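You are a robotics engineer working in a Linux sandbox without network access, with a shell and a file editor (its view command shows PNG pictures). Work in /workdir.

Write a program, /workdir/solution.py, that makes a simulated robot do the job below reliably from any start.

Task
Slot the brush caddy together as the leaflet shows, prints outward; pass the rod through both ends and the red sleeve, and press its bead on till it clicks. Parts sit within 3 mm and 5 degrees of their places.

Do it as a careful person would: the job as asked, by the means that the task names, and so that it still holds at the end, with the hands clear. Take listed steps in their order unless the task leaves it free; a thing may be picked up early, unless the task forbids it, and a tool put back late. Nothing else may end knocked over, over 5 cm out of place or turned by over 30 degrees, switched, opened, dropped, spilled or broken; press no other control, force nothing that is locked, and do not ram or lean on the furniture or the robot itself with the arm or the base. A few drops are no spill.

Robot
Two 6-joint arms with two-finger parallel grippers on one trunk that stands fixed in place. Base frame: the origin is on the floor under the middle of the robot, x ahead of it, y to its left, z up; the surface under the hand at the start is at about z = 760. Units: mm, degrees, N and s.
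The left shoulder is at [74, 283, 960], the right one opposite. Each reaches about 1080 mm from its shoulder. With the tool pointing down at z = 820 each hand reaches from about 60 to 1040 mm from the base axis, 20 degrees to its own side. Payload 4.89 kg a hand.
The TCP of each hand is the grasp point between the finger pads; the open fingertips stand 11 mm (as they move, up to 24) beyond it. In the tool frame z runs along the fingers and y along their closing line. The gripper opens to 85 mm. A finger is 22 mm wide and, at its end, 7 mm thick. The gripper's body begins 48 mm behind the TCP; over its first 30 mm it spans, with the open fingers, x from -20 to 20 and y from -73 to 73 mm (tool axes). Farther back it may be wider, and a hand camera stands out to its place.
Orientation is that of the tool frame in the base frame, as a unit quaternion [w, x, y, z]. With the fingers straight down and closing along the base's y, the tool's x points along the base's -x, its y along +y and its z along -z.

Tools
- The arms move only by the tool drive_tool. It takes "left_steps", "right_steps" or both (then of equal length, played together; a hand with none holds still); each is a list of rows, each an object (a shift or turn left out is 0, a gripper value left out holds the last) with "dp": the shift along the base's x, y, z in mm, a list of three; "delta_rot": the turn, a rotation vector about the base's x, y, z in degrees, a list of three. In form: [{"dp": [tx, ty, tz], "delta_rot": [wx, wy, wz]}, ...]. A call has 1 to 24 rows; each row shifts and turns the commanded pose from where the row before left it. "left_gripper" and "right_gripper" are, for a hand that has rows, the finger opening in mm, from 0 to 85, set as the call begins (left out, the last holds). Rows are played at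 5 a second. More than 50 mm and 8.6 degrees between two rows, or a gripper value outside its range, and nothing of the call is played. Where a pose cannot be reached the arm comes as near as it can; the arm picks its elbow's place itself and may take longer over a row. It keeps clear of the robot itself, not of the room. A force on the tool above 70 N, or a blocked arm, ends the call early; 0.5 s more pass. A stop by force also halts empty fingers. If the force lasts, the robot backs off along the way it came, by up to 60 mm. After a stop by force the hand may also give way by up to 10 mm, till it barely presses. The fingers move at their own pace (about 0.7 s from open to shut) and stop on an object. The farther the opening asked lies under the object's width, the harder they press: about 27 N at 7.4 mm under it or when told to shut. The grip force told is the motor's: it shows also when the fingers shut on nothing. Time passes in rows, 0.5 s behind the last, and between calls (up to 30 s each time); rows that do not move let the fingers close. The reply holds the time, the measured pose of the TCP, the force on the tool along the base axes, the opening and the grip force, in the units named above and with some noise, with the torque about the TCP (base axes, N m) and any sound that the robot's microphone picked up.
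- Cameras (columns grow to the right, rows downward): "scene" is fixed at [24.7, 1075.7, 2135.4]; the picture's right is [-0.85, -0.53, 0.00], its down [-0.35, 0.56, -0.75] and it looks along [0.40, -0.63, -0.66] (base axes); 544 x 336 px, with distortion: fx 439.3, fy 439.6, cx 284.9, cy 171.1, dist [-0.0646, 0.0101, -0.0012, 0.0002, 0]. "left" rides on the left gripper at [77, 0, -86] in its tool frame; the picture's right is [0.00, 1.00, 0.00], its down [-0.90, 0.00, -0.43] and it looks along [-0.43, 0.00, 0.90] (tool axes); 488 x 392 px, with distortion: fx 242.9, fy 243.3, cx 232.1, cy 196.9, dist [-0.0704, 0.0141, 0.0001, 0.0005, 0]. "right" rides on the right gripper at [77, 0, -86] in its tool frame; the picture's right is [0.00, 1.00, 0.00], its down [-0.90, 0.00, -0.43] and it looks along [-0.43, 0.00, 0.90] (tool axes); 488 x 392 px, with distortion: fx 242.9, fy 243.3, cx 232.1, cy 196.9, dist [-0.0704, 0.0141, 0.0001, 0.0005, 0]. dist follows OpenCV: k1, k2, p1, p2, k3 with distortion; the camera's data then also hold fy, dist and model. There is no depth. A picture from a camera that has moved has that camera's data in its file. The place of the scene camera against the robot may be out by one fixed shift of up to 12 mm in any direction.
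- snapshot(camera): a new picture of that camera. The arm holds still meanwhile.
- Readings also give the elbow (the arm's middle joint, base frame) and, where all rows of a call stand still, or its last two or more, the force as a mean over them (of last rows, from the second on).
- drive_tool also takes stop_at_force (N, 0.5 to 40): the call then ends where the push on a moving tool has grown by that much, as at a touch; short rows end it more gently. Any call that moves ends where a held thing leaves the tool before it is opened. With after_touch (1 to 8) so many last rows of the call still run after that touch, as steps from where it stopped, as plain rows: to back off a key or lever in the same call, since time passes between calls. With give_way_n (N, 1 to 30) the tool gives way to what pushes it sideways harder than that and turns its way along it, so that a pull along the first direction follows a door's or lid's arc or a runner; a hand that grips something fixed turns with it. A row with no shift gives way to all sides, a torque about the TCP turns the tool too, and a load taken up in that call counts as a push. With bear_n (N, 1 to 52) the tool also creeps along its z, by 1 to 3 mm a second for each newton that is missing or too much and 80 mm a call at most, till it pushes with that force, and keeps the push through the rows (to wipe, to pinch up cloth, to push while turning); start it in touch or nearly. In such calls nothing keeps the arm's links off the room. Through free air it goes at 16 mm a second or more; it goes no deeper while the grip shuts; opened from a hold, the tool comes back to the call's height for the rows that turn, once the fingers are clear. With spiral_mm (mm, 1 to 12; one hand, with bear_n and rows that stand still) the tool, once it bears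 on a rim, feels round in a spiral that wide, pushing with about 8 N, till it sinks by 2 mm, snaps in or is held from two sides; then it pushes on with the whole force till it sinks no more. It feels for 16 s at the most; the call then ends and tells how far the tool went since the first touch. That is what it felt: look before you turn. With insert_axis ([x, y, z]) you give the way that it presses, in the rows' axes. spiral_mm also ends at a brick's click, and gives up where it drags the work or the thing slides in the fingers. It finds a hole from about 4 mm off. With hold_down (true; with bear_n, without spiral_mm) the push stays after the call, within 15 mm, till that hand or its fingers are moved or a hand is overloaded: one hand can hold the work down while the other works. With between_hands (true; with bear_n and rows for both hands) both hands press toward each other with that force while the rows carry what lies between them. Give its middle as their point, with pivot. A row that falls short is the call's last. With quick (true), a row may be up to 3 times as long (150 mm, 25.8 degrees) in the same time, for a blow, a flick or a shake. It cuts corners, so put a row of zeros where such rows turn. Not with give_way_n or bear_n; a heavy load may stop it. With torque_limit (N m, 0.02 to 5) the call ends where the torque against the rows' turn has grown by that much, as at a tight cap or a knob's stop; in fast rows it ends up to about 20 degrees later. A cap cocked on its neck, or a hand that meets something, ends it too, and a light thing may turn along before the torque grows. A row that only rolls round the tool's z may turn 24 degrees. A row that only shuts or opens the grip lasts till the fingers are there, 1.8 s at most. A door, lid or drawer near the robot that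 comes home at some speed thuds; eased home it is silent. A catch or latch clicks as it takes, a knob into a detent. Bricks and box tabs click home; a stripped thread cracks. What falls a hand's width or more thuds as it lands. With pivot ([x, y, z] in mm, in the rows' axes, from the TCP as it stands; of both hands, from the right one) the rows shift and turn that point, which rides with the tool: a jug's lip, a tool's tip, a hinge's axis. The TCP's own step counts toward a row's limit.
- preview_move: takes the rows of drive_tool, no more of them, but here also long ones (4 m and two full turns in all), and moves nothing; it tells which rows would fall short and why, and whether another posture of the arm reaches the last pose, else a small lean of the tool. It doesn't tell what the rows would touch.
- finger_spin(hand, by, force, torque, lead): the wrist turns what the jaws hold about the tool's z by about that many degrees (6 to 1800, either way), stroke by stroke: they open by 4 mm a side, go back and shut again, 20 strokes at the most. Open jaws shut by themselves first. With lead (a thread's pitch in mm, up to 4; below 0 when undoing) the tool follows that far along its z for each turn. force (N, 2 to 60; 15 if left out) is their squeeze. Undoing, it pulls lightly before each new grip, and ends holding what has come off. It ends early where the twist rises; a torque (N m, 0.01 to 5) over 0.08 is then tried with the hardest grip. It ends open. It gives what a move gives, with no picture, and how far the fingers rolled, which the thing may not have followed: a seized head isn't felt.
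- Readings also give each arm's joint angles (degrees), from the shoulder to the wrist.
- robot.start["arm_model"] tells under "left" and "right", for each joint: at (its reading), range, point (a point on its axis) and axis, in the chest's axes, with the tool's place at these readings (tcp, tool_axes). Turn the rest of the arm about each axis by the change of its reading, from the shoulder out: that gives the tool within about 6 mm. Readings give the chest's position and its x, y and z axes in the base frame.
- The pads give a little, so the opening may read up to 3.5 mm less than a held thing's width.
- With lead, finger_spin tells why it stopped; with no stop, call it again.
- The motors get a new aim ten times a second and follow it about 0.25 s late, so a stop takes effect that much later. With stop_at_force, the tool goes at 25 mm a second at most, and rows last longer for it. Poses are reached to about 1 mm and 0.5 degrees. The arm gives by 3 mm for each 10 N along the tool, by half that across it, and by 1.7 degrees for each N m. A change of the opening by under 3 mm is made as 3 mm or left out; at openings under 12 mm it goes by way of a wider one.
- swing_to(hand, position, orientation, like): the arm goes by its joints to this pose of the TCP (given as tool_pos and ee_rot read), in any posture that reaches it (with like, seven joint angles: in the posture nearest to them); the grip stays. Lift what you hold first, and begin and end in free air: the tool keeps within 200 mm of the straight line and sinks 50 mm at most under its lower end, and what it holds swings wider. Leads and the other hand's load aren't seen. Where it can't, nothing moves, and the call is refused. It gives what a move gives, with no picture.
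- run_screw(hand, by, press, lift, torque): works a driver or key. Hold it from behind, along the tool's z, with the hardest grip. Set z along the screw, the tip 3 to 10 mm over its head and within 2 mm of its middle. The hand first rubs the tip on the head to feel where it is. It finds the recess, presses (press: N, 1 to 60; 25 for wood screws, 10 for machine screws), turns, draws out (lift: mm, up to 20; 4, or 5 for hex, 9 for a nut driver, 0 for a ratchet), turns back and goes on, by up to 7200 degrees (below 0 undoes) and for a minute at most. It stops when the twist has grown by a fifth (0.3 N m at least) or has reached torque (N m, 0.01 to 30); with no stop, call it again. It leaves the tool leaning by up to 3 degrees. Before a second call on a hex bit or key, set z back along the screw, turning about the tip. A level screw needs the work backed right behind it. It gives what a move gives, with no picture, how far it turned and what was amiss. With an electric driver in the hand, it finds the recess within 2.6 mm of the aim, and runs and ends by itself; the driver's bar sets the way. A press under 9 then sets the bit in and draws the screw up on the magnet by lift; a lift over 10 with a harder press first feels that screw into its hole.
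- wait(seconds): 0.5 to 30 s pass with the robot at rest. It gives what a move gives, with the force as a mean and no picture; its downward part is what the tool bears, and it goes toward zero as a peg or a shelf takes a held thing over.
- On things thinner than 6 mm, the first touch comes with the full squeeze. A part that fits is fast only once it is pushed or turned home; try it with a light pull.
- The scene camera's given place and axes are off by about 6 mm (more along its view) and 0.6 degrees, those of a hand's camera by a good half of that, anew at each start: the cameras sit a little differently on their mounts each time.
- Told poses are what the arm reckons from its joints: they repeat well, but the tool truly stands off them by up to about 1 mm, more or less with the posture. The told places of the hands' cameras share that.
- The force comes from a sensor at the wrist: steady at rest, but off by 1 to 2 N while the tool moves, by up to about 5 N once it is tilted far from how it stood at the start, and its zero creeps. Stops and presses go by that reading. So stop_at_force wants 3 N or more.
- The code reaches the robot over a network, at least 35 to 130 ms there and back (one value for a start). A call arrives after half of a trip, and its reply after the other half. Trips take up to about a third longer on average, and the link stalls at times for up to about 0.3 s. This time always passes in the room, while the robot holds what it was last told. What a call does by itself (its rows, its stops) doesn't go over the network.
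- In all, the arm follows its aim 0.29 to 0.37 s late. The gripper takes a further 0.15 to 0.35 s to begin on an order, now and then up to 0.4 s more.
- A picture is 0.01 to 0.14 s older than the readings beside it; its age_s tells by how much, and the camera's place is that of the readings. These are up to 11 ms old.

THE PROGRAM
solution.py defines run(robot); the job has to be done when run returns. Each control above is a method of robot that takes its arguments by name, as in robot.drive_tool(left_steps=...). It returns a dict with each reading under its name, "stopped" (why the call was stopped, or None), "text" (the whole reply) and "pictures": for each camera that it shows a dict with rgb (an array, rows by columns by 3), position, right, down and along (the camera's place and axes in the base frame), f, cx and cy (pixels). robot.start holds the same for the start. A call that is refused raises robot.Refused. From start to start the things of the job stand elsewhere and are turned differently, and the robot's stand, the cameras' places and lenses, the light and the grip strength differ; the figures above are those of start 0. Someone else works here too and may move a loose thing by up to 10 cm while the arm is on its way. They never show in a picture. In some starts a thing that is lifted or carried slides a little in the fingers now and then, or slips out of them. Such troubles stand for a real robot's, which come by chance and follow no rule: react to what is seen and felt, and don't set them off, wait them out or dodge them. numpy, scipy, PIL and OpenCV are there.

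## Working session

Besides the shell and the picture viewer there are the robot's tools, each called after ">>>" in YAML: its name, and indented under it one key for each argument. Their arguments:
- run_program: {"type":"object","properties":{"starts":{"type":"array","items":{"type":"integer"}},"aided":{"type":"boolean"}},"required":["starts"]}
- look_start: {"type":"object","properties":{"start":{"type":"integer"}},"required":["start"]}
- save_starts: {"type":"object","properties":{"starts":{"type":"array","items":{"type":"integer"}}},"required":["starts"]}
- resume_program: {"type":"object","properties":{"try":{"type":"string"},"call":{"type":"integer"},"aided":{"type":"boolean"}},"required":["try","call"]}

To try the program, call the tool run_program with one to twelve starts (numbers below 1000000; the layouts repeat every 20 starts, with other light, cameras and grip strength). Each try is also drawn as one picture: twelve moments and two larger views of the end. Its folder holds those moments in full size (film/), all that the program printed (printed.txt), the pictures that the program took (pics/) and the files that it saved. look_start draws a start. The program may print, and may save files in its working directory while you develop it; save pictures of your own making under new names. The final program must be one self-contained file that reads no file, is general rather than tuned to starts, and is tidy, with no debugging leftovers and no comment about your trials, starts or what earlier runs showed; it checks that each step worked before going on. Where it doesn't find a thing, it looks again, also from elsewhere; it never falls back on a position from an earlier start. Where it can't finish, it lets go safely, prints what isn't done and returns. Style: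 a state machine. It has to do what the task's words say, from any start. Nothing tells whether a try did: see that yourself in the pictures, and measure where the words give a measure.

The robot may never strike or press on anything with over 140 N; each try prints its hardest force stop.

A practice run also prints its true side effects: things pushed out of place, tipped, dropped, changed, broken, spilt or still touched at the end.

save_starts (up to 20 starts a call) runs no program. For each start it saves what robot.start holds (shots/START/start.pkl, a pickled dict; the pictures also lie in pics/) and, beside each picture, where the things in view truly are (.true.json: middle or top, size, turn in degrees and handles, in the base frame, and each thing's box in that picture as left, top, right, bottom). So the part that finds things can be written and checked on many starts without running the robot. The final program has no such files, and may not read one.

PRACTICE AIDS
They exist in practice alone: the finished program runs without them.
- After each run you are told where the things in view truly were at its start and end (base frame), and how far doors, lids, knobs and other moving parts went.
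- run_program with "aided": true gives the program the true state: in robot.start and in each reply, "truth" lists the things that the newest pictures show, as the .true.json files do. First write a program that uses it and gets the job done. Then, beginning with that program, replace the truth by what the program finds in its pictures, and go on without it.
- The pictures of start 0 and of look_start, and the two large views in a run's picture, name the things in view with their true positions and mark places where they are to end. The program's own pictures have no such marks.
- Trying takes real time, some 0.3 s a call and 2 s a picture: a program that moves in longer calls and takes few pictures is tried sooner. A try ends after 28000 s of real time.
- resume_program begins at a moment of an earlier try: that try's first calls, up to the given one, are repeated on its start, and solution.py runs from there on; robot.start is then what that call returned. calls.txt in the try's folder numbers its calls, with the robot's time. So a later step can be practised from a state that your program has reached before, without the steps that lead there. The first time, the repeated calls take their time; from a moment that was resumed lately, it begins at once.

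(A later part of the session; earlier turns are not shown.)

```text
9 117.6 [-1.  16.3  1.3] -104.5
END #375 t=548 cpu=40

start 8: the program ran to its end; ended at 531 s after 360 calls; force stops 0; side effects: none; picture: runs/013_start8/film.png
truly, at the start (base frame, mm): berry end panel middle [550.0, 175.0, 878.0], turned -90.0 degrees; berry end panel middle [490.0, 175.0, 878.0], turned -90.0 degrees; long divider middle [475.0, -290.0, 833.0], turned -90.0 degrees; flower side panel middle [575.0, -290.0, 832.0], turned -90.0 degrees; flower side panel middle [525.0, -290.0, 832.0], turned -90.0 degrees; short divider middle [540.0, 310.0, 828.0], turned -90.0 degrees; short divider middle [485.0, 310.0, 828.0], turned -90.0 degrees; short divider middle [430.0, 310.0, 828.0], turned -90.0 degrees; handle sleeve middle [422.0, -290.0, 825.0], turned 5.0 degrees; handle rod middle [369.0, -286.0, 827.0], turned 180.0 degrees; handle bead middle [415.0, 172.0, 825.0], turned 91.0 degrees; caddy floor middle [470.0, -30.0, 806.0], turned -90.0 degrees; drying box door middle [801.0, -276.0, 887.0], turned to 0.0 degrees (shut 0.0, open 110.0); caddy work board middle [470.0, -30.0, 793.0], turned -90.0 degrees; leaflet middle [930.0, -315.0, 1133.0], turned -90.0 degrees; mixing cup middle [732.0, 308.0, 795.0], turned -90.0 degrees
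truly, at the end (base frame, mm): berry end panel middle [470.0, -115.0, 879.0], turned 0.0 degrees; berry end panel middle [470.0, 53.0, 879.0], turned -180.0 degrees; long divider middle [470.0, -31.0, 834.0], turned -90.0 degrees; flower side panel middle [515.0, -31.0, 844.0], turned 90.0 degrees; flower side panel middle [425.0, -31.0, 844.0], turned -90.0 degrees; short divider middle [470.0, -72.0, 840.0], turned 0.0 degrees; short divider middle [470.0, -30.0, 840.0], turned 0.0 degrees; short divider middle [470.0, 12.0, 840.0], turned 0.0 degrees; handle sleeve middle [469.0, -32.0, 938.0], turned -163.0 degrees; handle rod middle [469.0, -39.0, 939.0], turned -180.0 degrees; handle bead middle [469.0, 66.0, 939.0], turned -55.0 degrees; drying box door middle [801.0, -276.0, 887.0], turned to 0.0 degrees (shut 0.0, open 110.0); caddy floor middle [470.0, -30.0, 806.0], turned -90.0 degrees; mixing cup middle [732.0, 308.0, 795.0], turned -90.0 degrees; caddy work board middle [470.0, -30.0, 793.0], turned -90.0 degrees; paint cup middle [720.0, 400.0, 790.0], turned -90.0 degrees
truly, parts that move: drying box door turns from 0 (shut) to 110 (open) degrees: 0 at the start, 0 to 0 on the way, 0 at the end; drying box knob turns from -35 (shut) to 35 (open) degrees: -35 at the start, -35 to -35 on the way, -35 at the end
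r 0.81/1119
[insert] #245 t=363 cpu=27
right short divider left 0.21490445076199194 [-0.7 -0.7  1.1]
[check] #249 t=374 cpu=27
   M29 #251 short d[-0.8  0.5 -0.5] r[ 0.6 -0.   0.9] 0.94/119 0.98/45 | floor 0.80/1124
right short divider [-0.8  0.5  0.5] [ 0.6 -0.9 -0. ]
[choose] #251 t=374 cpu=27
[take_sleeve] #251 t=374 cpu=27
   M30 #257 sleeve d[ 0.1  0.1 -0.4] r[-0.2  0.1  0. ] 0.77/476 | floor 0.00/0
[hold_sleeve] #262 t=394 cpu=28
   M31 #268 sleeve d[ 0.1 -0.4 -0.3] r[ 0. -0. -0.] 0.75/377 0.92/257 | floor 0.86/613
left -0.43063439772572565
   M32 #272 sleeve d[-0.  -0.6  0. ] r[ 0.1 -0.1 -0. ] 0.87/143 0.92/233 | floor 0.82/836
(np.float64(1.2849001451455768), np.float64(0.46588332890384765))
[take_rod] #273 t=411 cpu=31
   M33 #277 rod d[-0.3  0.6  0.6] r[-0.1  0.1  0. ] 0.88/502 | floor 0.88/153
[start_rod] #282 t=424 cpu=31
   M34 #286 rod d[-0.6 -1.6 -0.5] r[-0.4  0.1  0. ] 0.81/318 0.00/0
      sleeve d[-0.   0.7 -0. ] r[-0.1  0.1  0. ] 0.00/0 0.93/141 | floor 0.85/474
   M35 #289 rod d[-0.  -0.1 -0. ] r[0. 0. 0.] 0.81/319 0.00/0
      sleeve d[-0.  0. -0.] r[-0.1  0.   0. ] 0.00/0 0.94/143 | floor 0.86/442
left 0.0751795760932225 [-1.6  1.3  0.5]
left 0.1751191923524322 [-2.1  0.8  0.6]
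[push_rod] #294 t=442 cpu=32
   M36 #299 rod d[-0.5  1.3 -0.2] r[ 0.3  0.2 -0. ] 0.00/0 0.95/283
      sleeve d[ 0.  -0.3  0. ] r[ 0.2 -0.1 -0. ] 0.95/140 0.92/152 | floor 0.85/680
left 0.18515305025883774 [-0.3  0.2 -0.6]
left 0.31928063413982816 [-0.9  0.1 -0.1]
   M37 #309 rod d[-0.1  0.  -2.6] r[-0.  -0.1 -0. ] 0.89/48 0.00/0
      sleeve d[-0.7  2.1 -0.8] r[-0.2  0.1 -0. ] 0.84/303 0.00/0 | floor 0.81/385
[take_bead] #309 t=465 cpu=34
   M38 #314 bead d[0.  0.1 0.1] r[ 0.3 -0.1 -0. ] 0.85/110 | floor 0.60/152
[offer_bead] #320 t=480 cpu=35
   M39 #327 bead d[-0.1  2.  -0.5] r[ 0.4 -0.  -0. ] 0.93/80 0.90/35
      rod d[-0.3  0.6 -0.3] r[-0.1  0.1 -0. ] 0.70/40 0.91/76 | floor 0.86/894
   M40 #330 bead d[-0.   0.1  0. ] r[ 0.5 -0.  -0. ] 0.87/79 0.89/22
      rod d[-0.1  0.1 -0.2] r[0. 0. 0.] 0.44/21 0.92/74 | floor 0.86/899
[press_bead] #336 t=500 cpu=37
left 0.26664712953418995
0 69.0 [-0.7  1.1 -0.4] -155.4
1 69.0 [-0.6  1.  -0.3] -155.4
2 68.2 [-0.5  3.5 -0.3] -155.9
3 68.2 [-0.6  5.7  0.1] -155.7
4 67.7 [-0.1  8.9  0.7] -156.1
5 67.7 [-0.1  9.2  0.6] -155.9
6 67.2 [-1.4 12.6  2. ] -156.1
7 66.9 [ 0.  14.4  1.8] -156.3
8 66.9 [ 0.1 14.6  1.7] -156.2
9 66.8 [-1.1 16.6  2.3] -156.4
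   #348 heard: snap
10 66.3 [ 0.4 18.6  3.4] -155.6
END #360 t=531 cpu=37

start 9: the program ran to its end; ended at 539 s after 372 calls; force stops 0; side effects: none; picture: runs/013_start9/film.png
truly, at the start (base frame, mm): berry end panel middle [500.0, 225.0, 878.0], turned -90.0 degrees; berry end panel middle [440.0, 225.0, 878.0], turned -90.0 degrees; long divider middle [425.0, -240.0, 833.0], turned -90.0 degrees; flower side panel middle [525.0, -240.0, 832.0], turned -90.0 degrees; flower side panel middle [475.0, -240.0, 832.0], turned -90.0 degrees; short divider middle [490.0, 360.0, 828.0], turned -90.0 degrees; short divider middle [435.0, 360.0, 828.0], turned -90.0 degrees; short divider middle [380.0, 360.0, 828.0], turned -90.0 degrees; handle sleeve middle [372.0, -240.0, 825.0], turned 5.0 degrees; handle rod middle [319.0, -236.0, 827.0], turned 180.0 degrees; handle bead middle [365.0, 222.0, 825.0], turned 91.0 degrees; leaflet middle [880.0, -265.0, 1133.0], turned -90.0 degrees; drying box door middle [751.0, -226.0, 887.0], turned to 0.0 degrees (shut 0.0, open 110.0); bead jar lid middle [820.0, 460.0, 847.0], turned -90.0 degrees; mixing cup middle [682.0, 358.0, 795.0], turned -90.0 degrees; paint cup middle [670.0, 450.0, 790.0], turned -90.0 degrees
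truly, at the end (base frame, mm): berry end panel middle [421.0, -66.0, 879.0], turned 0.0 degrees; berry end panel middle [421.0, 104.0, 879.0], turned -180.0 degrees; long divider middle [420.0, 19.0, 834.0], turned -90.0 degrees; flower side panel middle [466.0, 19.0, 844.0], turned 90.0 degrees; flower side panel middle [376.0, 19.0, 844.0], turned -90.0 degrees; short divider middle [420.0, -22.0, 840.0], turned 0.0 degrees; short divider middle [421.0, 20.0, 840.0], turned 0.0 degrees; short divider middle [421.0, 61.0, 840.0], turned 0.0 degrees; handle sleeve middle [421.0, 20.0, 938.0], turned 0.0 degrees; handle rod middle [421.0, 12.0, 939.0], turned -180.0 degrees; handle bead middle [421.0, 119.0, 939.0], turned 172.0 degrees; drying box door middle [751.0, -226.0, 887.0], turned to 0.0 degrees (shut 0.0, open 110.0); caddy floor middle [420.0, 20.0, 806.0], turned -90.0 degrees; mixing cup middle [682.0, 358.0, 795.0], turned -90.0 degrees; caddy work board middle [420.0, 20.0, 793.0], turned -90.0 degrees; paint cup middle [670.0, 450.0, 790.0], turned -90.0 degrees
truly, parts that move: drying box door turns from 0 (shut) to 110 (open) degrees: 0 at the start, 0 to 0 on the way, 0 at the end; drying box knob turns from -35 (shut) to 35 (open) degrees: -35 at the start, -35 to -35 on the way, -35 at the end
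241625583774 [-3.9 -1.7  2.4]
[check] #258 t=381 cpu=28
   M32 #260 short d[-1.7  0.5  0.2] r[-0.1 -0.2  0.8] 0.97/145 0.95/47 | floor 0.85/1153
right short divider [-1.7 -0.2  0.5] [-0.1 -0.8 -0.2]
[choose] #260 t=381 cpu=29
[take_sleeve] #260 t=381 cpu=29
   M33 #266 sleeve d[ 0.4  0.1 -0.1] r[0.1 0.  0. ] 0.77/476 | floor 0.00/0
[hold_sleeve] #271 t=400 cpu=30
   M34 #277 sleeve d[ 0.1 -0.3 -0.3] r[-0.2  0.3  0. ] 0.78/369 0.96/261 | floor 0.89/630
left -0.4196699301478475
   M35 #281 sleeve d[-0.1 -0.2  0. ] r[ 0.1 -0.1 -0. ] 0.91/130 0.93/234 | floor 0.91/1095
(np.float64(0.6012568284810703), np.float64(0.5251358494558686))
[take_rod] #282 t=417 cpu=32
   M36 #286 rod d[-0.5  0.5  0.8] r[-0.1  0.1  0. ] 0.86/519 | floor 0.91/189
[start_rod] #291 t=430 cpu=33
   M37 #295 rod d[-0.3 -0.2 -0.1] r[0.2 0.1 0. ] 0.77/313 0.85/9
      sleeve d[-0.   0.1 -0. ] r[ 0.1 -0.1 -0. ] 0.84/11 0.93/130 | floor 0.89/687
   M38 #298 rod d[0. 0. 0.] r[ 0. -0.  0.] 0.78/313 0.67/1
      sleeve d[-0. -0. -0.] r[ 0. -0. -0.] 0.88/12 0.93/132 | floor 0.90/669
left 0.20040072722833718 [ 0.9 -1.1  1.3]
left 0.1000708657183803 [ 0.9 -1.1  1.4]
[push_rod] #303 t=447 cpu=34
   M39 #308 rod d[0.4 2.5 0. ] r[ 0.4  0.5 -0. ] 0.97/25 0.95/276
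      sleeve d[ 0.1 -0.  -0. ] r[-0.1 -0.  -0. ] 0.91/131 0.92/182 | floor 0.88/944
left 0.10245005295852411 [ 0.3 -0.6  0.6]
left 0.5881387782670418 [ 0.2 -0.6  0.2]
   M40 #318 rod d[-0.1  0.1 -1.6] r[-0.1 -0.1 -0. ] 0.88/58 0.00/0
      sleeve d[ 0.1  2.6 -0.2] r[-0.3 -0.4 -0. ] 0.89/294 0.00/0 | floor 0.81/450
[take_bead] #318 t=471 cpu=36
   M41 #323 bead d[-0.4  0.2  0. ] r[0.2 0.2 0. ] 0.92/113 | floor 0.81/182
[offer_bead] #329 t=486 cpu=36
   M42 #336 bead d[-0.1  1.7 -0.8] r[-0.8 -0.   0. ] 0.89/82 0.88/35
      rod d[ 0.1  0.3 -0. ] r[-0.1  0.  -0. ] 0.76/46 0.92/75 | floor 0.87/897
   M43 #339 bead d[-0.   0.1  0.1] r[ 0.2 -0.  -0. ] 0.91/82 0.86/22
      rod d[ 0.2  0.1 -0.1] r[-0.1  0.1  0. ] 0.53/7 0.93/74 | floor 0.90/904
[press_bead] #345 t=506 cpu=38
left 6.322741532280647
0 126.7 [0.  1.8 1. ] -104.7
1 126.6 [0.1 1.6 0.9] -104.7
2 126.0 [-0.3  3.2  1.7] -104.9
3 125.8 [-0.6  4.8  3.8] -105.0
4 125.0 [0.6 6.8 3.8] -105.7
5 123.1 [-0.3  2.6  5.3] -104.2
6 122.3 [-0.9  2.5  3.9] -104.0
7 121.5 [-1.   2.6  3.9] -103.5
8 121.2 [-1.4  4.4  4.3] -103.2
9 121.0 [1.  4.8 4. ] -103.3
10 120.7 [-0.1  8.8  3.9] -103.4
11 120.0 [-0.3 10.4  3.7] -103.7
12 119.9 [-0.1 10.3  3.4] -103.8
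13 119.6 [-0.2 14.8  3.5] -103.5
END #372 t=539 cpu=39

start 10: the program ran to its end; ended at 523 s after 362 calls; force stops 0; side effects: none; picture: runs/013_start10/film.png
truly, at the start (base frame, mm): berry end panel middle [600.0, 125.0, 878.0], turned -90.0 degrees; berry end panel middle [540.0, 125.0, 878.0], turned -90.0 degrees; long divider middle [525.0, -340.0, 833.0], turned -90.0 degrees; flower side panel middle [625.0, -340.0, 832.0], turned -90.0 degrees; flower side panel middle [575.0, -340.0, 832.0], turned -90.0 degrees; short divider middle [590.0, 260.0, 828.0], turned -90.0 degrees; short divider middle [535.0, 260.0, 828.0], turned -90.0 degrees; short divider middle [480.0, 260.0, 828.0], turned -90.0 degrees; handle sleeve middle [472.0, -340.0, 825.0], turned 5.0 degrees; handle rod middle [419.0, -336.0, 827.0], turned -180.0 degrees; handle bead middle [465.0, 122.0, 825.0], turned 91.0 degrees; drying box door middle [851.0, -326.0, 887.0], turned to 0.0 degrees (shut 0.0, open 110.0); drying box knob middle [844.0, -504.0, 840.0], turned to -35.0 degrees (shut -35.0, open 35.0); drying box plug middle [770.0, -698.0, 920.0], turned -180.0 degrees; leaflet middle [980.0, -365.0, 1133.0], turned -90.0 degrees; caddy floor middle [520.0, -80.0, 806.0], turned -90.0 degrees
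truly, at the end (base frame, mm): berry end panel middle [520.0, -165.0, 879.0], turned 0.0 degrees; berry end panel middle [520.0, 4.0, 879.0], turned -180.0 degrees; long divider middle [520.0, -80.0, 834.0], turned -90.0 degrees; flower side panel middle [565.0, -80.0, 844.0], turned 90.0 degrees; flower side panel middle [475.0, -80.0, 844.0], turned -90.0 degrees; short divider middle [520.0, -122.0, 840.0], turned 0.0 degrees; short divider middle [520.0, -80.0, 840.0], turned 0.0 degrees; short divider middle [521.0, -38.0, 840.0], turned 0.0 degrees; handle sleeve middle [520.0, -81.0, 938.0], turned -85.0 degrees; handle rod middle [520.0, -88.0, 939.0], turned -180.0 degrees; handle bead middle [520.0, 17.0, 939.0], turned -175.0 degrees; drying box door middle [851.0, -326.0, 887.0], turned to 0.0 degrees (shut 0.0, open 110.0); caddy floor middle [520.0, -80.0, 806.0], turned -90.0 degrees; mixing cup middle [782.0, 258.0, 795.0], turned -90.0 degrees; caddy work board middle [520.0, -80.0, 793.0], turned -90.0 degrees; paint cup middle [770.0, 350.0, 790.0], turned -90.0 degrees
truly, parts that move: drying box door turns from 0 (shut) to 110 (open) degrees: 0 at the start, 0 to 0 on the way, 0 at the end; drying box knob turns from -35 (shut) to 35 (open) degrees: -35 at the start, -35 to -35 on the way, -35 at the end
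.1 -0.1  0.1] 0.90/237 0.82/100 | floor 0.90/836
[insert] #248 t=359 cpu=27
right short divider left -0.11176328826115878 [1.6 0.5 1.6]
[check] #252 t=370 cpu=27
   M30 #254 short d[-1.2  0.7 -1. ] r[ 0.9 -0.2  1.1] 0.95/134 0.93/45 | floor 0.92/786
right short divider [-1.2  1.   0.7] [ 0.9 -1.1 -0.2]
[choose] #254 t=370 cpu=28
[take_sleeve] #254 t=370 cpu=28
   M31 #260 sleeve d[ 0.1  0.1 -0.5] r[-0.3  0.1 -0. ] 0.85/508 | floor 0.00/0
[hold_sleeve] #265 t=390 cpu=29
   M32 #271 sleeve d[-0.1 -0.4 -0.1] r[-0.1  0.1 -0. ] 0.79/404 0.94/257 | floor 0.80/665
left 0.13576521622587734
   M33 #275 sleeve d[ 0.  -0.2 -0. ] r[ 0.1 -0.  -0. ] 0.93/168 0.90/248 | floor 0.76/674
(np.float64(0.4657645144607454), np.float64(0.15804139209803122))
[take_rod] #276 t=406 cpu=31
   M34 #280 rod d[-0.3  0.5  0.5] r[-0.2  0.1 -0. ] 0.85/525 | floor 0.80/128
[start_rod] #285 t=419 cpu=31
   M35 #289 rod d[-0.4 -0.8 -0.1] r[-0.1  0.1  0. ] 0.72/333 0.00/0
      sleeve d[-0.   0.4 -0. ] r[-0.2 -0.   0. ] 0.00/0 0.95/164 | floor 0.86/263
   M36 #292 rod d[-0.  0. -0.] r[-0.  0.  0.] 0.70/333 0.00/0
      sleeve d[ 0.   0.1 -0. ] r[-0.1 -0.   0. ] 0.00/0 0.96/165 | floor 0.89/179
left -0.23036585384019573 [0.2 1.2 1.8]
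left 0.06882132356084253 [0.2 1.4 1.3]
[push_rod] #297 t=436 cpu=33
   M37 #302 rod d[-1.1  1.7 -0. ] r[ 0.5  0.3 -0. ] 0.40/4 0.91/273
      sleeve d[ 0.  -0.1 -0. ] r[ 0.1 -0.  -0. ] 0.96/167 0.91/132 | floor 0.77/377
left -0.10809636899396267 [ 0.4 -0.2 -0.7]
left -0.12699223234405724 [ 0.6 -0.2 -0.3]
   M38 #312 rod d[-0.   0.  -1.5] r[-0.2 -0.  -0. ] 0.83/61 0.00/0
      sleeve d[-0.3  2.9 -0.2] r[-0.7  0.1  0. ] 0.91/326 0.00/0 | floor 0.77/369
[take_bead] #312 t=459 cpu=34
   M39 #317 bead d[-0.3  0.3  0. ] r[0.3 0.1 0. ] 0.88/114 | floor 0.83/169
[offer_bead] #323 t=474 cpu=35
   M40 #330 bead d[-0.   1.7 -1.1] r[ 0.3 -0.1  0. ] 0.92/86 0.82/36
      rod d[-0.2  0.4 -0.1] r[ 0.1  0.1 -0. ] 0.80/43 0.80/75 | floor 0.82/907
   M41 #333 bead d[0.  0.1 0.1] r[ 0.4 -0.   0. ] 0.93/86 0.86/22
      rod d[-0.   0.   0.1] r[ 0.  0. -0.] 0.53/26 0.81/75 | floor 0.84/913
[press_bead] #339 t=493 cpu=37
left 0.28105924695265094
0 21.1 [0.1 0.8 0. ] -204.1
1 19.9 [-0.1  1.3 -0.2] -204.3
2 19.5 [-0.1  2.8  0.2] -204.6
3 19.4 [0.  5.5 0.3] -204.5
4 18.7 [-0.5  6.6  0.7] -205.0
5 18.6 [-0.8  8.8  0.8] -205.0
6 17.9 [-0.1 12.   1.1] -205.4
7 17.7 [-0.6 13.1  0.9] -205.5
8 17.8 [-0.5 14.7  0.7] -205.2
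   #350 heard: snap
9 17.1 [ 0.2 15.6  1.5] -205.0
END #362 t=523 cpu=37

start 13: the program ran to its end; ended at 585 s after 384 calls; force stops 0; side effects: none; picture: runs/013_start13/film.png
truly, at the start (base frame, mm): berry end panel middle [500.0, 125.0, 878.0], turned -90.0 degrees; berry end panel middle [440.0, 125.0, 878.0], turned -90.0 degrees; long divider middle [425.0, -340.0, 833.0], turned -90.0 degrees; flower side panel middle [525.0, -340.0, 832.0], turned -90.0 degrees; flower side panel middle [475.0, -340.0, 832.0], turned -90.0 degrees; short divider middle [490.0, 260.0, 828.0], turned -90.0 degrees; short divider middle [435.0, 260.0, 828.0], turned -90.0 degrees; short divider middle [380.0, 260.0, 828.0], turned -90.0 degrees; handle sleeve middle [372.0, -340.0, 825.0], turned 5.0 degrees; handle rod middle [319.0, -336.0, 827.0], turned -180.0 degrees; handle bead middle [365.0, 122.0, 825.0], turned 91.0 degrees; drying box door middle [751.0, -326.0, 887.0], turned to 0.0 degrees (shut 0.0, open 110.0); drying box knob middle [744.0, -504.0, 840.0], turned to -35.0 degrees (shut -35.0, open 35.0); leaflet middle [887.0, -360.0, 1133.0], turned -92.0 degrees; drying box plug middle [670.0, -698.0, 920.0], turned -180.0 degrees; drying box cord middle [722.0, -640.0, 791.0]
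truly, at the end (base frame, mm): berry end panel middle [420.0, -165.0, 879.0], turned 0.0 degrees; berry end panel middle [420.0, 4.0, 879.0], turned -180.0 degrees; long divider middle [420.0, -80.0, 834.0], turned -90.0 degrees; flower side panel middle [465.0, -80.0, 844.0], turned 90.0 degrees; flower side panel middle [375.0, -80.0, 844.0], turned -90.0 degrees; short divider middle [420.0, -122.0, 840.0], turned 0.0 degrees; short divider middle [420.0, -80.0, 840.0], turned 0.0 degrees; short divider middle [420.0, -39.0, 840.0], turned 0.0 degrees; handle sleeve middle [420.0, -81.0, 938.0], turned -161.0 degrees; handle rod middle [420.0, -88.0, 939.0], turned -180.0 degrees; handle bead middle [420.0, 17.0, 939.0], turned -178.0 degrees; drying box door middle [751.0, -326.0, 887.0], turned to 0.0 degrees (shut 0.0, open 110.0); caddy floor middle [420.0, -80.0, 806.0], turned -90.0 degrees; mixing cup middle [682.0, 258.0, 795.0], turned -90.0 degrees; caddy work board middle [420.0, -80.0, 793.0], turned -90.0 degrees; paint cup middle [670.0, 350.0, 790.0], turned -90.0 degrees
truly, parts that move: drying box door turns from 0 (shut) to 110 (open) degrees: 0 at the start, 0 to 0 on the way, 0 at the end; drying box knob turns from -35 (shut) to 35 (open) degrees: -35 at the start, -35 to -35 on the way, -35 at the end
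 0. ] r[-0.  0. -0.] 0.89/233 0.75/57 | floor 0.67/1095
[insert] #271 t=409 cpu=30
right short divider left 0.056479966979622986 [-0.1  0.3  0.1]
[check] #275 t=420 cpu=30
   M36 #277 short d[-1.7  0.7 -0.9] r[ 0.5 -0.2  0.6] 0.91/123 0.89/39 | floor 0.66/1096
right short divider [-1.7  0.9  0.7] [ 0.5 -0.6 -0.2]
[choose] #277 t=420 cpu=30
[take_sleeve] #277 t=420 cpu=30
   M37 #283 sleeve d[ 0.   0.2 -0.6] r[-0.2  0.  -0. ] 0.77/486 | floor 0.00/0
[hold_sleeve] #288 t=442 cpu=31
   M38 #294 sleeve d[-0.3 -0.3 -0.2] r[ 0.1  0.1 -0. ] 0.75/387 0.87/254 | floor 0.67/571
left 0.14833278811261152
   M39 #298 sleeve d[ 0.1 -0.6  0. ] r[ 0.4  0.1 -0. ] 0.81/146 0.84/230 | floor 0.73/848
(np.float64(0.694635988321577), np.float64(0.36875426437298936))
[take_rod] #299 t=459 cpu=34
   M40 #303 rod d[-0.2  0.1  0.9] r[-0.2  0.   0. ] 0.83/491 | floor 0.81/151
[start_rod] #308 t=473 cpu=34
   M41 #312 rod d[-0.5 -0.6  0.1] r[-0.1  0.1 -0. ] 0.74/315 0.58/6
      sleeve d[-0.1  0.7 -0. ] r[-0.3 -0.1  0. ] 0.00/0 0.93/140 | floor 0.88/390
   M42 #315 rod d[-0.   0.4  0.2] r[ 0.1  0.  -0. ] 0.72/314 0.00/0
      sleeve d[-0.   0.2 -0. ] r[-0.1  0.  -0. ] 0.00/0 0.92/138 | floor 0.89/427
left 0.17076465144976083 [ 1.1 -1.1  0.9]
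left -0.6297276328249761 [ 1.8 -1.2  1.2]
[push_rod] #320 t=491 cpu=35
   M43 #325 rod d[ 0.2  2.1 -0.8] r[ 0.9 -0.1 -0. ] 0.96/23 0.80/282
      sleeve d[ 0.1 -0.3 -0. ] r[ 0.2 -0.1 -0. ] 0.91/138 0.88/154 | floor 0.76/651
left 0.22760467688311065 [ 0.6 -0.1  1.1]
left 0.03339532478666788 [ 0.7 -0.3  1.3]
   M44 #335 rod d[ 0.   0.  -1.7] r[ 0.1 -0.1 -0. ] 0.93/58 0.00/0
      sleeve d[-0.2  2.7 -1.5] r[-0.3 -0.1  0. ] 0.83/305 0.00/0 | floor 0.74/383
[take_bead] #335 t=516 cpu=37
   M45 #340 bead d[ 0.1  0.4 -0.2] r[ 0.2  0.1 -0. ] 0.89/109 | floor 0.71/166
[offer_bead] #346 t=532 cpu=38
   M46 #353 bead d[ 0.1  1.9 -1. ] r[-1.3 -0.  -0. ] 0.95/86 0.77/29
      rod d[-0.1  0.6 -0.1] r[-0.1  0.   0. ] 0.68/45 0.69/73 | floor 0.66/903
   M47 #356 bead d[0.1 0.1 0.1] r[ 0.2 -0.  -0. ] 0.90/86 0.84/22
      rod d[ 0.1  0.2 -0.1] r[-0.   0.1 -0. ] 0.68/19 0.70/73 | floor 0.66/909
[press_bead] #362 t=553 cpu=40
left 0.1333058242715345
0 20.9 [-1.3  2.2  0.1] -203.8
1 20.4 [-0.7  3.8  0.1] -204.0
2 20.4 [-0.4  5.8  0.1] -203.9
3 19.9 [-1.3  8.2  1.3] -204.2
4 19.7 [-1.4  9.8  1. ] -204.3
5 19.5 [-0.6 12.5  0.9] -204.2
6 19.5 [-0.6 12.5  1. ] -204.3
7 19.3 [-1.4 15.1  1.5] -204.4
   #372 heard: snap
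8 18.8 [-1.  17.4  1.3] -204.2
END #384 t=585 cpu=40

start 17: the program ran to its end; ended at 100 s after 80 calls; force stops 0; side effects: cd end is still touched; picture: runs/013_start17/film.png
truly, at the start (base frame, mm): berry end panel middle [700.0, 75.0, 878.0], turned -90.0 degrees; berry end panel middle [640.0, 75.0, 878.0], turned -90.0 degrees; long divider middle [625.0, -390.0, 833.0], turned -90.0 degrees; flower side panel middle [725.0, -390.0, 832.0], turned -90.0 degrees; flower side panel middle [675.0, -390.0, 832.0], turned -90.0 degrees; short divider middle [690.0, 210.0, 828.0], turned -90.0 degrees; short divider middle [635.0, 210.0, 828.0], turned -90.0 degrees; short divider middle [580.0, 210.0, 828.0], turned -90.0 degrees; handle sleeve middle [572.0, -390.0, 825.0], turned 5.0 degrees; handle rod middle [519.0, -386.0, 827.0], turned -180.0 degrees; handle bead middle [565.0, 72.0, 825.0], turned 91.0 degrees; caddy floor middle [620.0, -130.0, 806.0], turned -90.0 degrees; caddy work board middle [620.0, -130.0, 793.0], turned -90.0 degrees
truly, at the end (base frame, mm): berry end panel middle [700.0, 75.0, 919.0], turned -90.0 degrees; berry end panel middle [620.0, -45.0, 879.0], turned -180.0 degrees; long divider middle [625.0, -390.0, 833.0], turned -90.0 degrees; flower side panel middle [725.0, -390.0, 832.0], turned -90.0 degrees; flower side panel middle [675.0, -390.0, 832.0], turned -90.0 degrees; short divider middle [690.0, 210.0, 828.0], turned -90.0 degrees; short divider middle [635.0, 210.0, 828.0], turned -90.0 degrees; short divider middle [580.0, 210.0, 828.0], turned -90.0 degrees; handle sleeve middle [572.0, -390.0, 825.0], turned -24.0 degrees; handle rod middle [519.0, -386.0, 827.0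], turned -180.0 degrees; handle bead middle [565.0, 72.0, 825.0], turned 91.0 degrees; felt block middle [875.0, 5.0, 774.0], turned -55.0 degrees; caddy floor middle [620.0, -130.0, 806.0], turned -90.0 degrees; caddy work board middle [620.0, -130.0, 793.0], turned -90.0 degrees; wax tin middle [900.0, 95.0, 770.0], turned -90.0 degrees; mixing cup middle [882.0, 208.0, 795.0], turned -90.0 degrees
truly, parts that move: drying box door turns from 0 (shut) to 110 (open) degrees: 0 at the start, 0 to 0 on the way, 0 at the end; drying box knob turns from -35 (shut) to 35 (open) degrees: -35 at the start, -35 to -35 on the way, -35 at the end
[survey] #0 t=0 cpu=1
[calibrate] #3 t=5 cpu=1
   M1 #41 node d[-0.8  0.7 -3.5] r[-0.1 -0.2  0.1] 
      node d[0.6 1.1 3.6] r[-0.1 -0.   0.2] 
      node d[-0.2 -3.   4.6] r[-0.1 -0.  -0.1]  | floor 0.92/7810
   M2 #41 node d[-0.1  0.1 -0. ] r[0. 0. 0.] 
      node d[-0.  -0.3 -0. ] r[-0.  0.  0.] 
      end d[0.2 0.9 0.1] r[ 0.1  0.  -0.4] 0.64/565 0.66/442 0.71/511
      end d[0.1 0.9 0.2] r[ 0.3  0.  -0.5] 0.57/250 0.27/8 0.46/379
      long d[-0.4 -0.1  0.3] r[ 0.1 -0.1  0.1] 0.74/307 0.69/476 0.70/93
      side d[-0.3 -0.  -0.3] r[ 0.4  0.2 -0.1] 0.70/383 0.80/77 0.76/152
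      side d[-0.3 -0.  -0.2] r[ 0.5  0.2 -0.2] 0.92/100 0.94/34 0.86/159
      short d[0.5 0.5 0.3] r[-0.2  0.3 -0.1] 0.80/69 0.53/65 0.00/0
      short d[ 0.1  1.8 -0.6] r[ 1.8  0.4 -1.2] 0.57/102 0.57/211 0.00/0
      short d[0.4 0.6 0. ] r[ 0.2 -0.1 -0.1] 0.80/39 0.58/99 0.00/0
      sleeve d[0.1 0.8 0.2] r[ 0.3 -0.   0.2] 0.75/213 0.83/202 0.85/110
      rod d[-0.2 -0.4 -0. ] r[0.1 0.  5.8] 0.95/223 0.79/168 0.91/100
      bead d[ 0.1 -0.   0.4] r[-0.1  0.1 -0. ] 0.81/85 0.77/92 0.74/35 | floor 0.92/7838
[choose] #41 t=50 cpu=4
[pick] #41 t=50 cpu=4
   M3 #45 end d[-0.1  0.7 -0.2] r[ 0.1 -0.1  0. ] 0.95/287 | floor 0.94/223
[carry] #50 t=65 cpu=4
[line_up] #53 t=70 cpu=5
   M4 #57 end d[-0.9 -1.2 -0.1] r[ 0.1 -0.2 -0.3] 0.86/298 0.72/783 | floor 0.91/1767
   M5 #60 end d[ 0.1 -0.1 -0. ] r[-0.  -0.   0.1] 0.88/298 0.74/786 | floor 0.91/1767
[insert] #61 t=76 cpu=5
left end left 1.5433746944001996 [-0.3 -0.1  0.6]
[check] #64 t=82 cpu=5
   M6 #66 end d[ 0.   1.1 -0.7] r[ 0.2 -0.1 -0.3] 0.89/278 0.77/833 | floor 0.89/1835
left end [-0.  -0.7  1.1] [-0.2 -0.3 -0.1]
[choose] #66 t=82 cpu=5
[pick] #66 t=82 cpu=5
   M7 #72 end d[0.1 0.7 0.1] r[-0.3 -0.1  0.7] 0.95/284 | floor 0.80/350
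[carry] #77 t=98 cpu=6
SETBACK in carry the left hand has no clear way [ 79.78 205.05 173.67] [ -21.49 -300.34  259.72]
END #80 t=98 cpu=7
```

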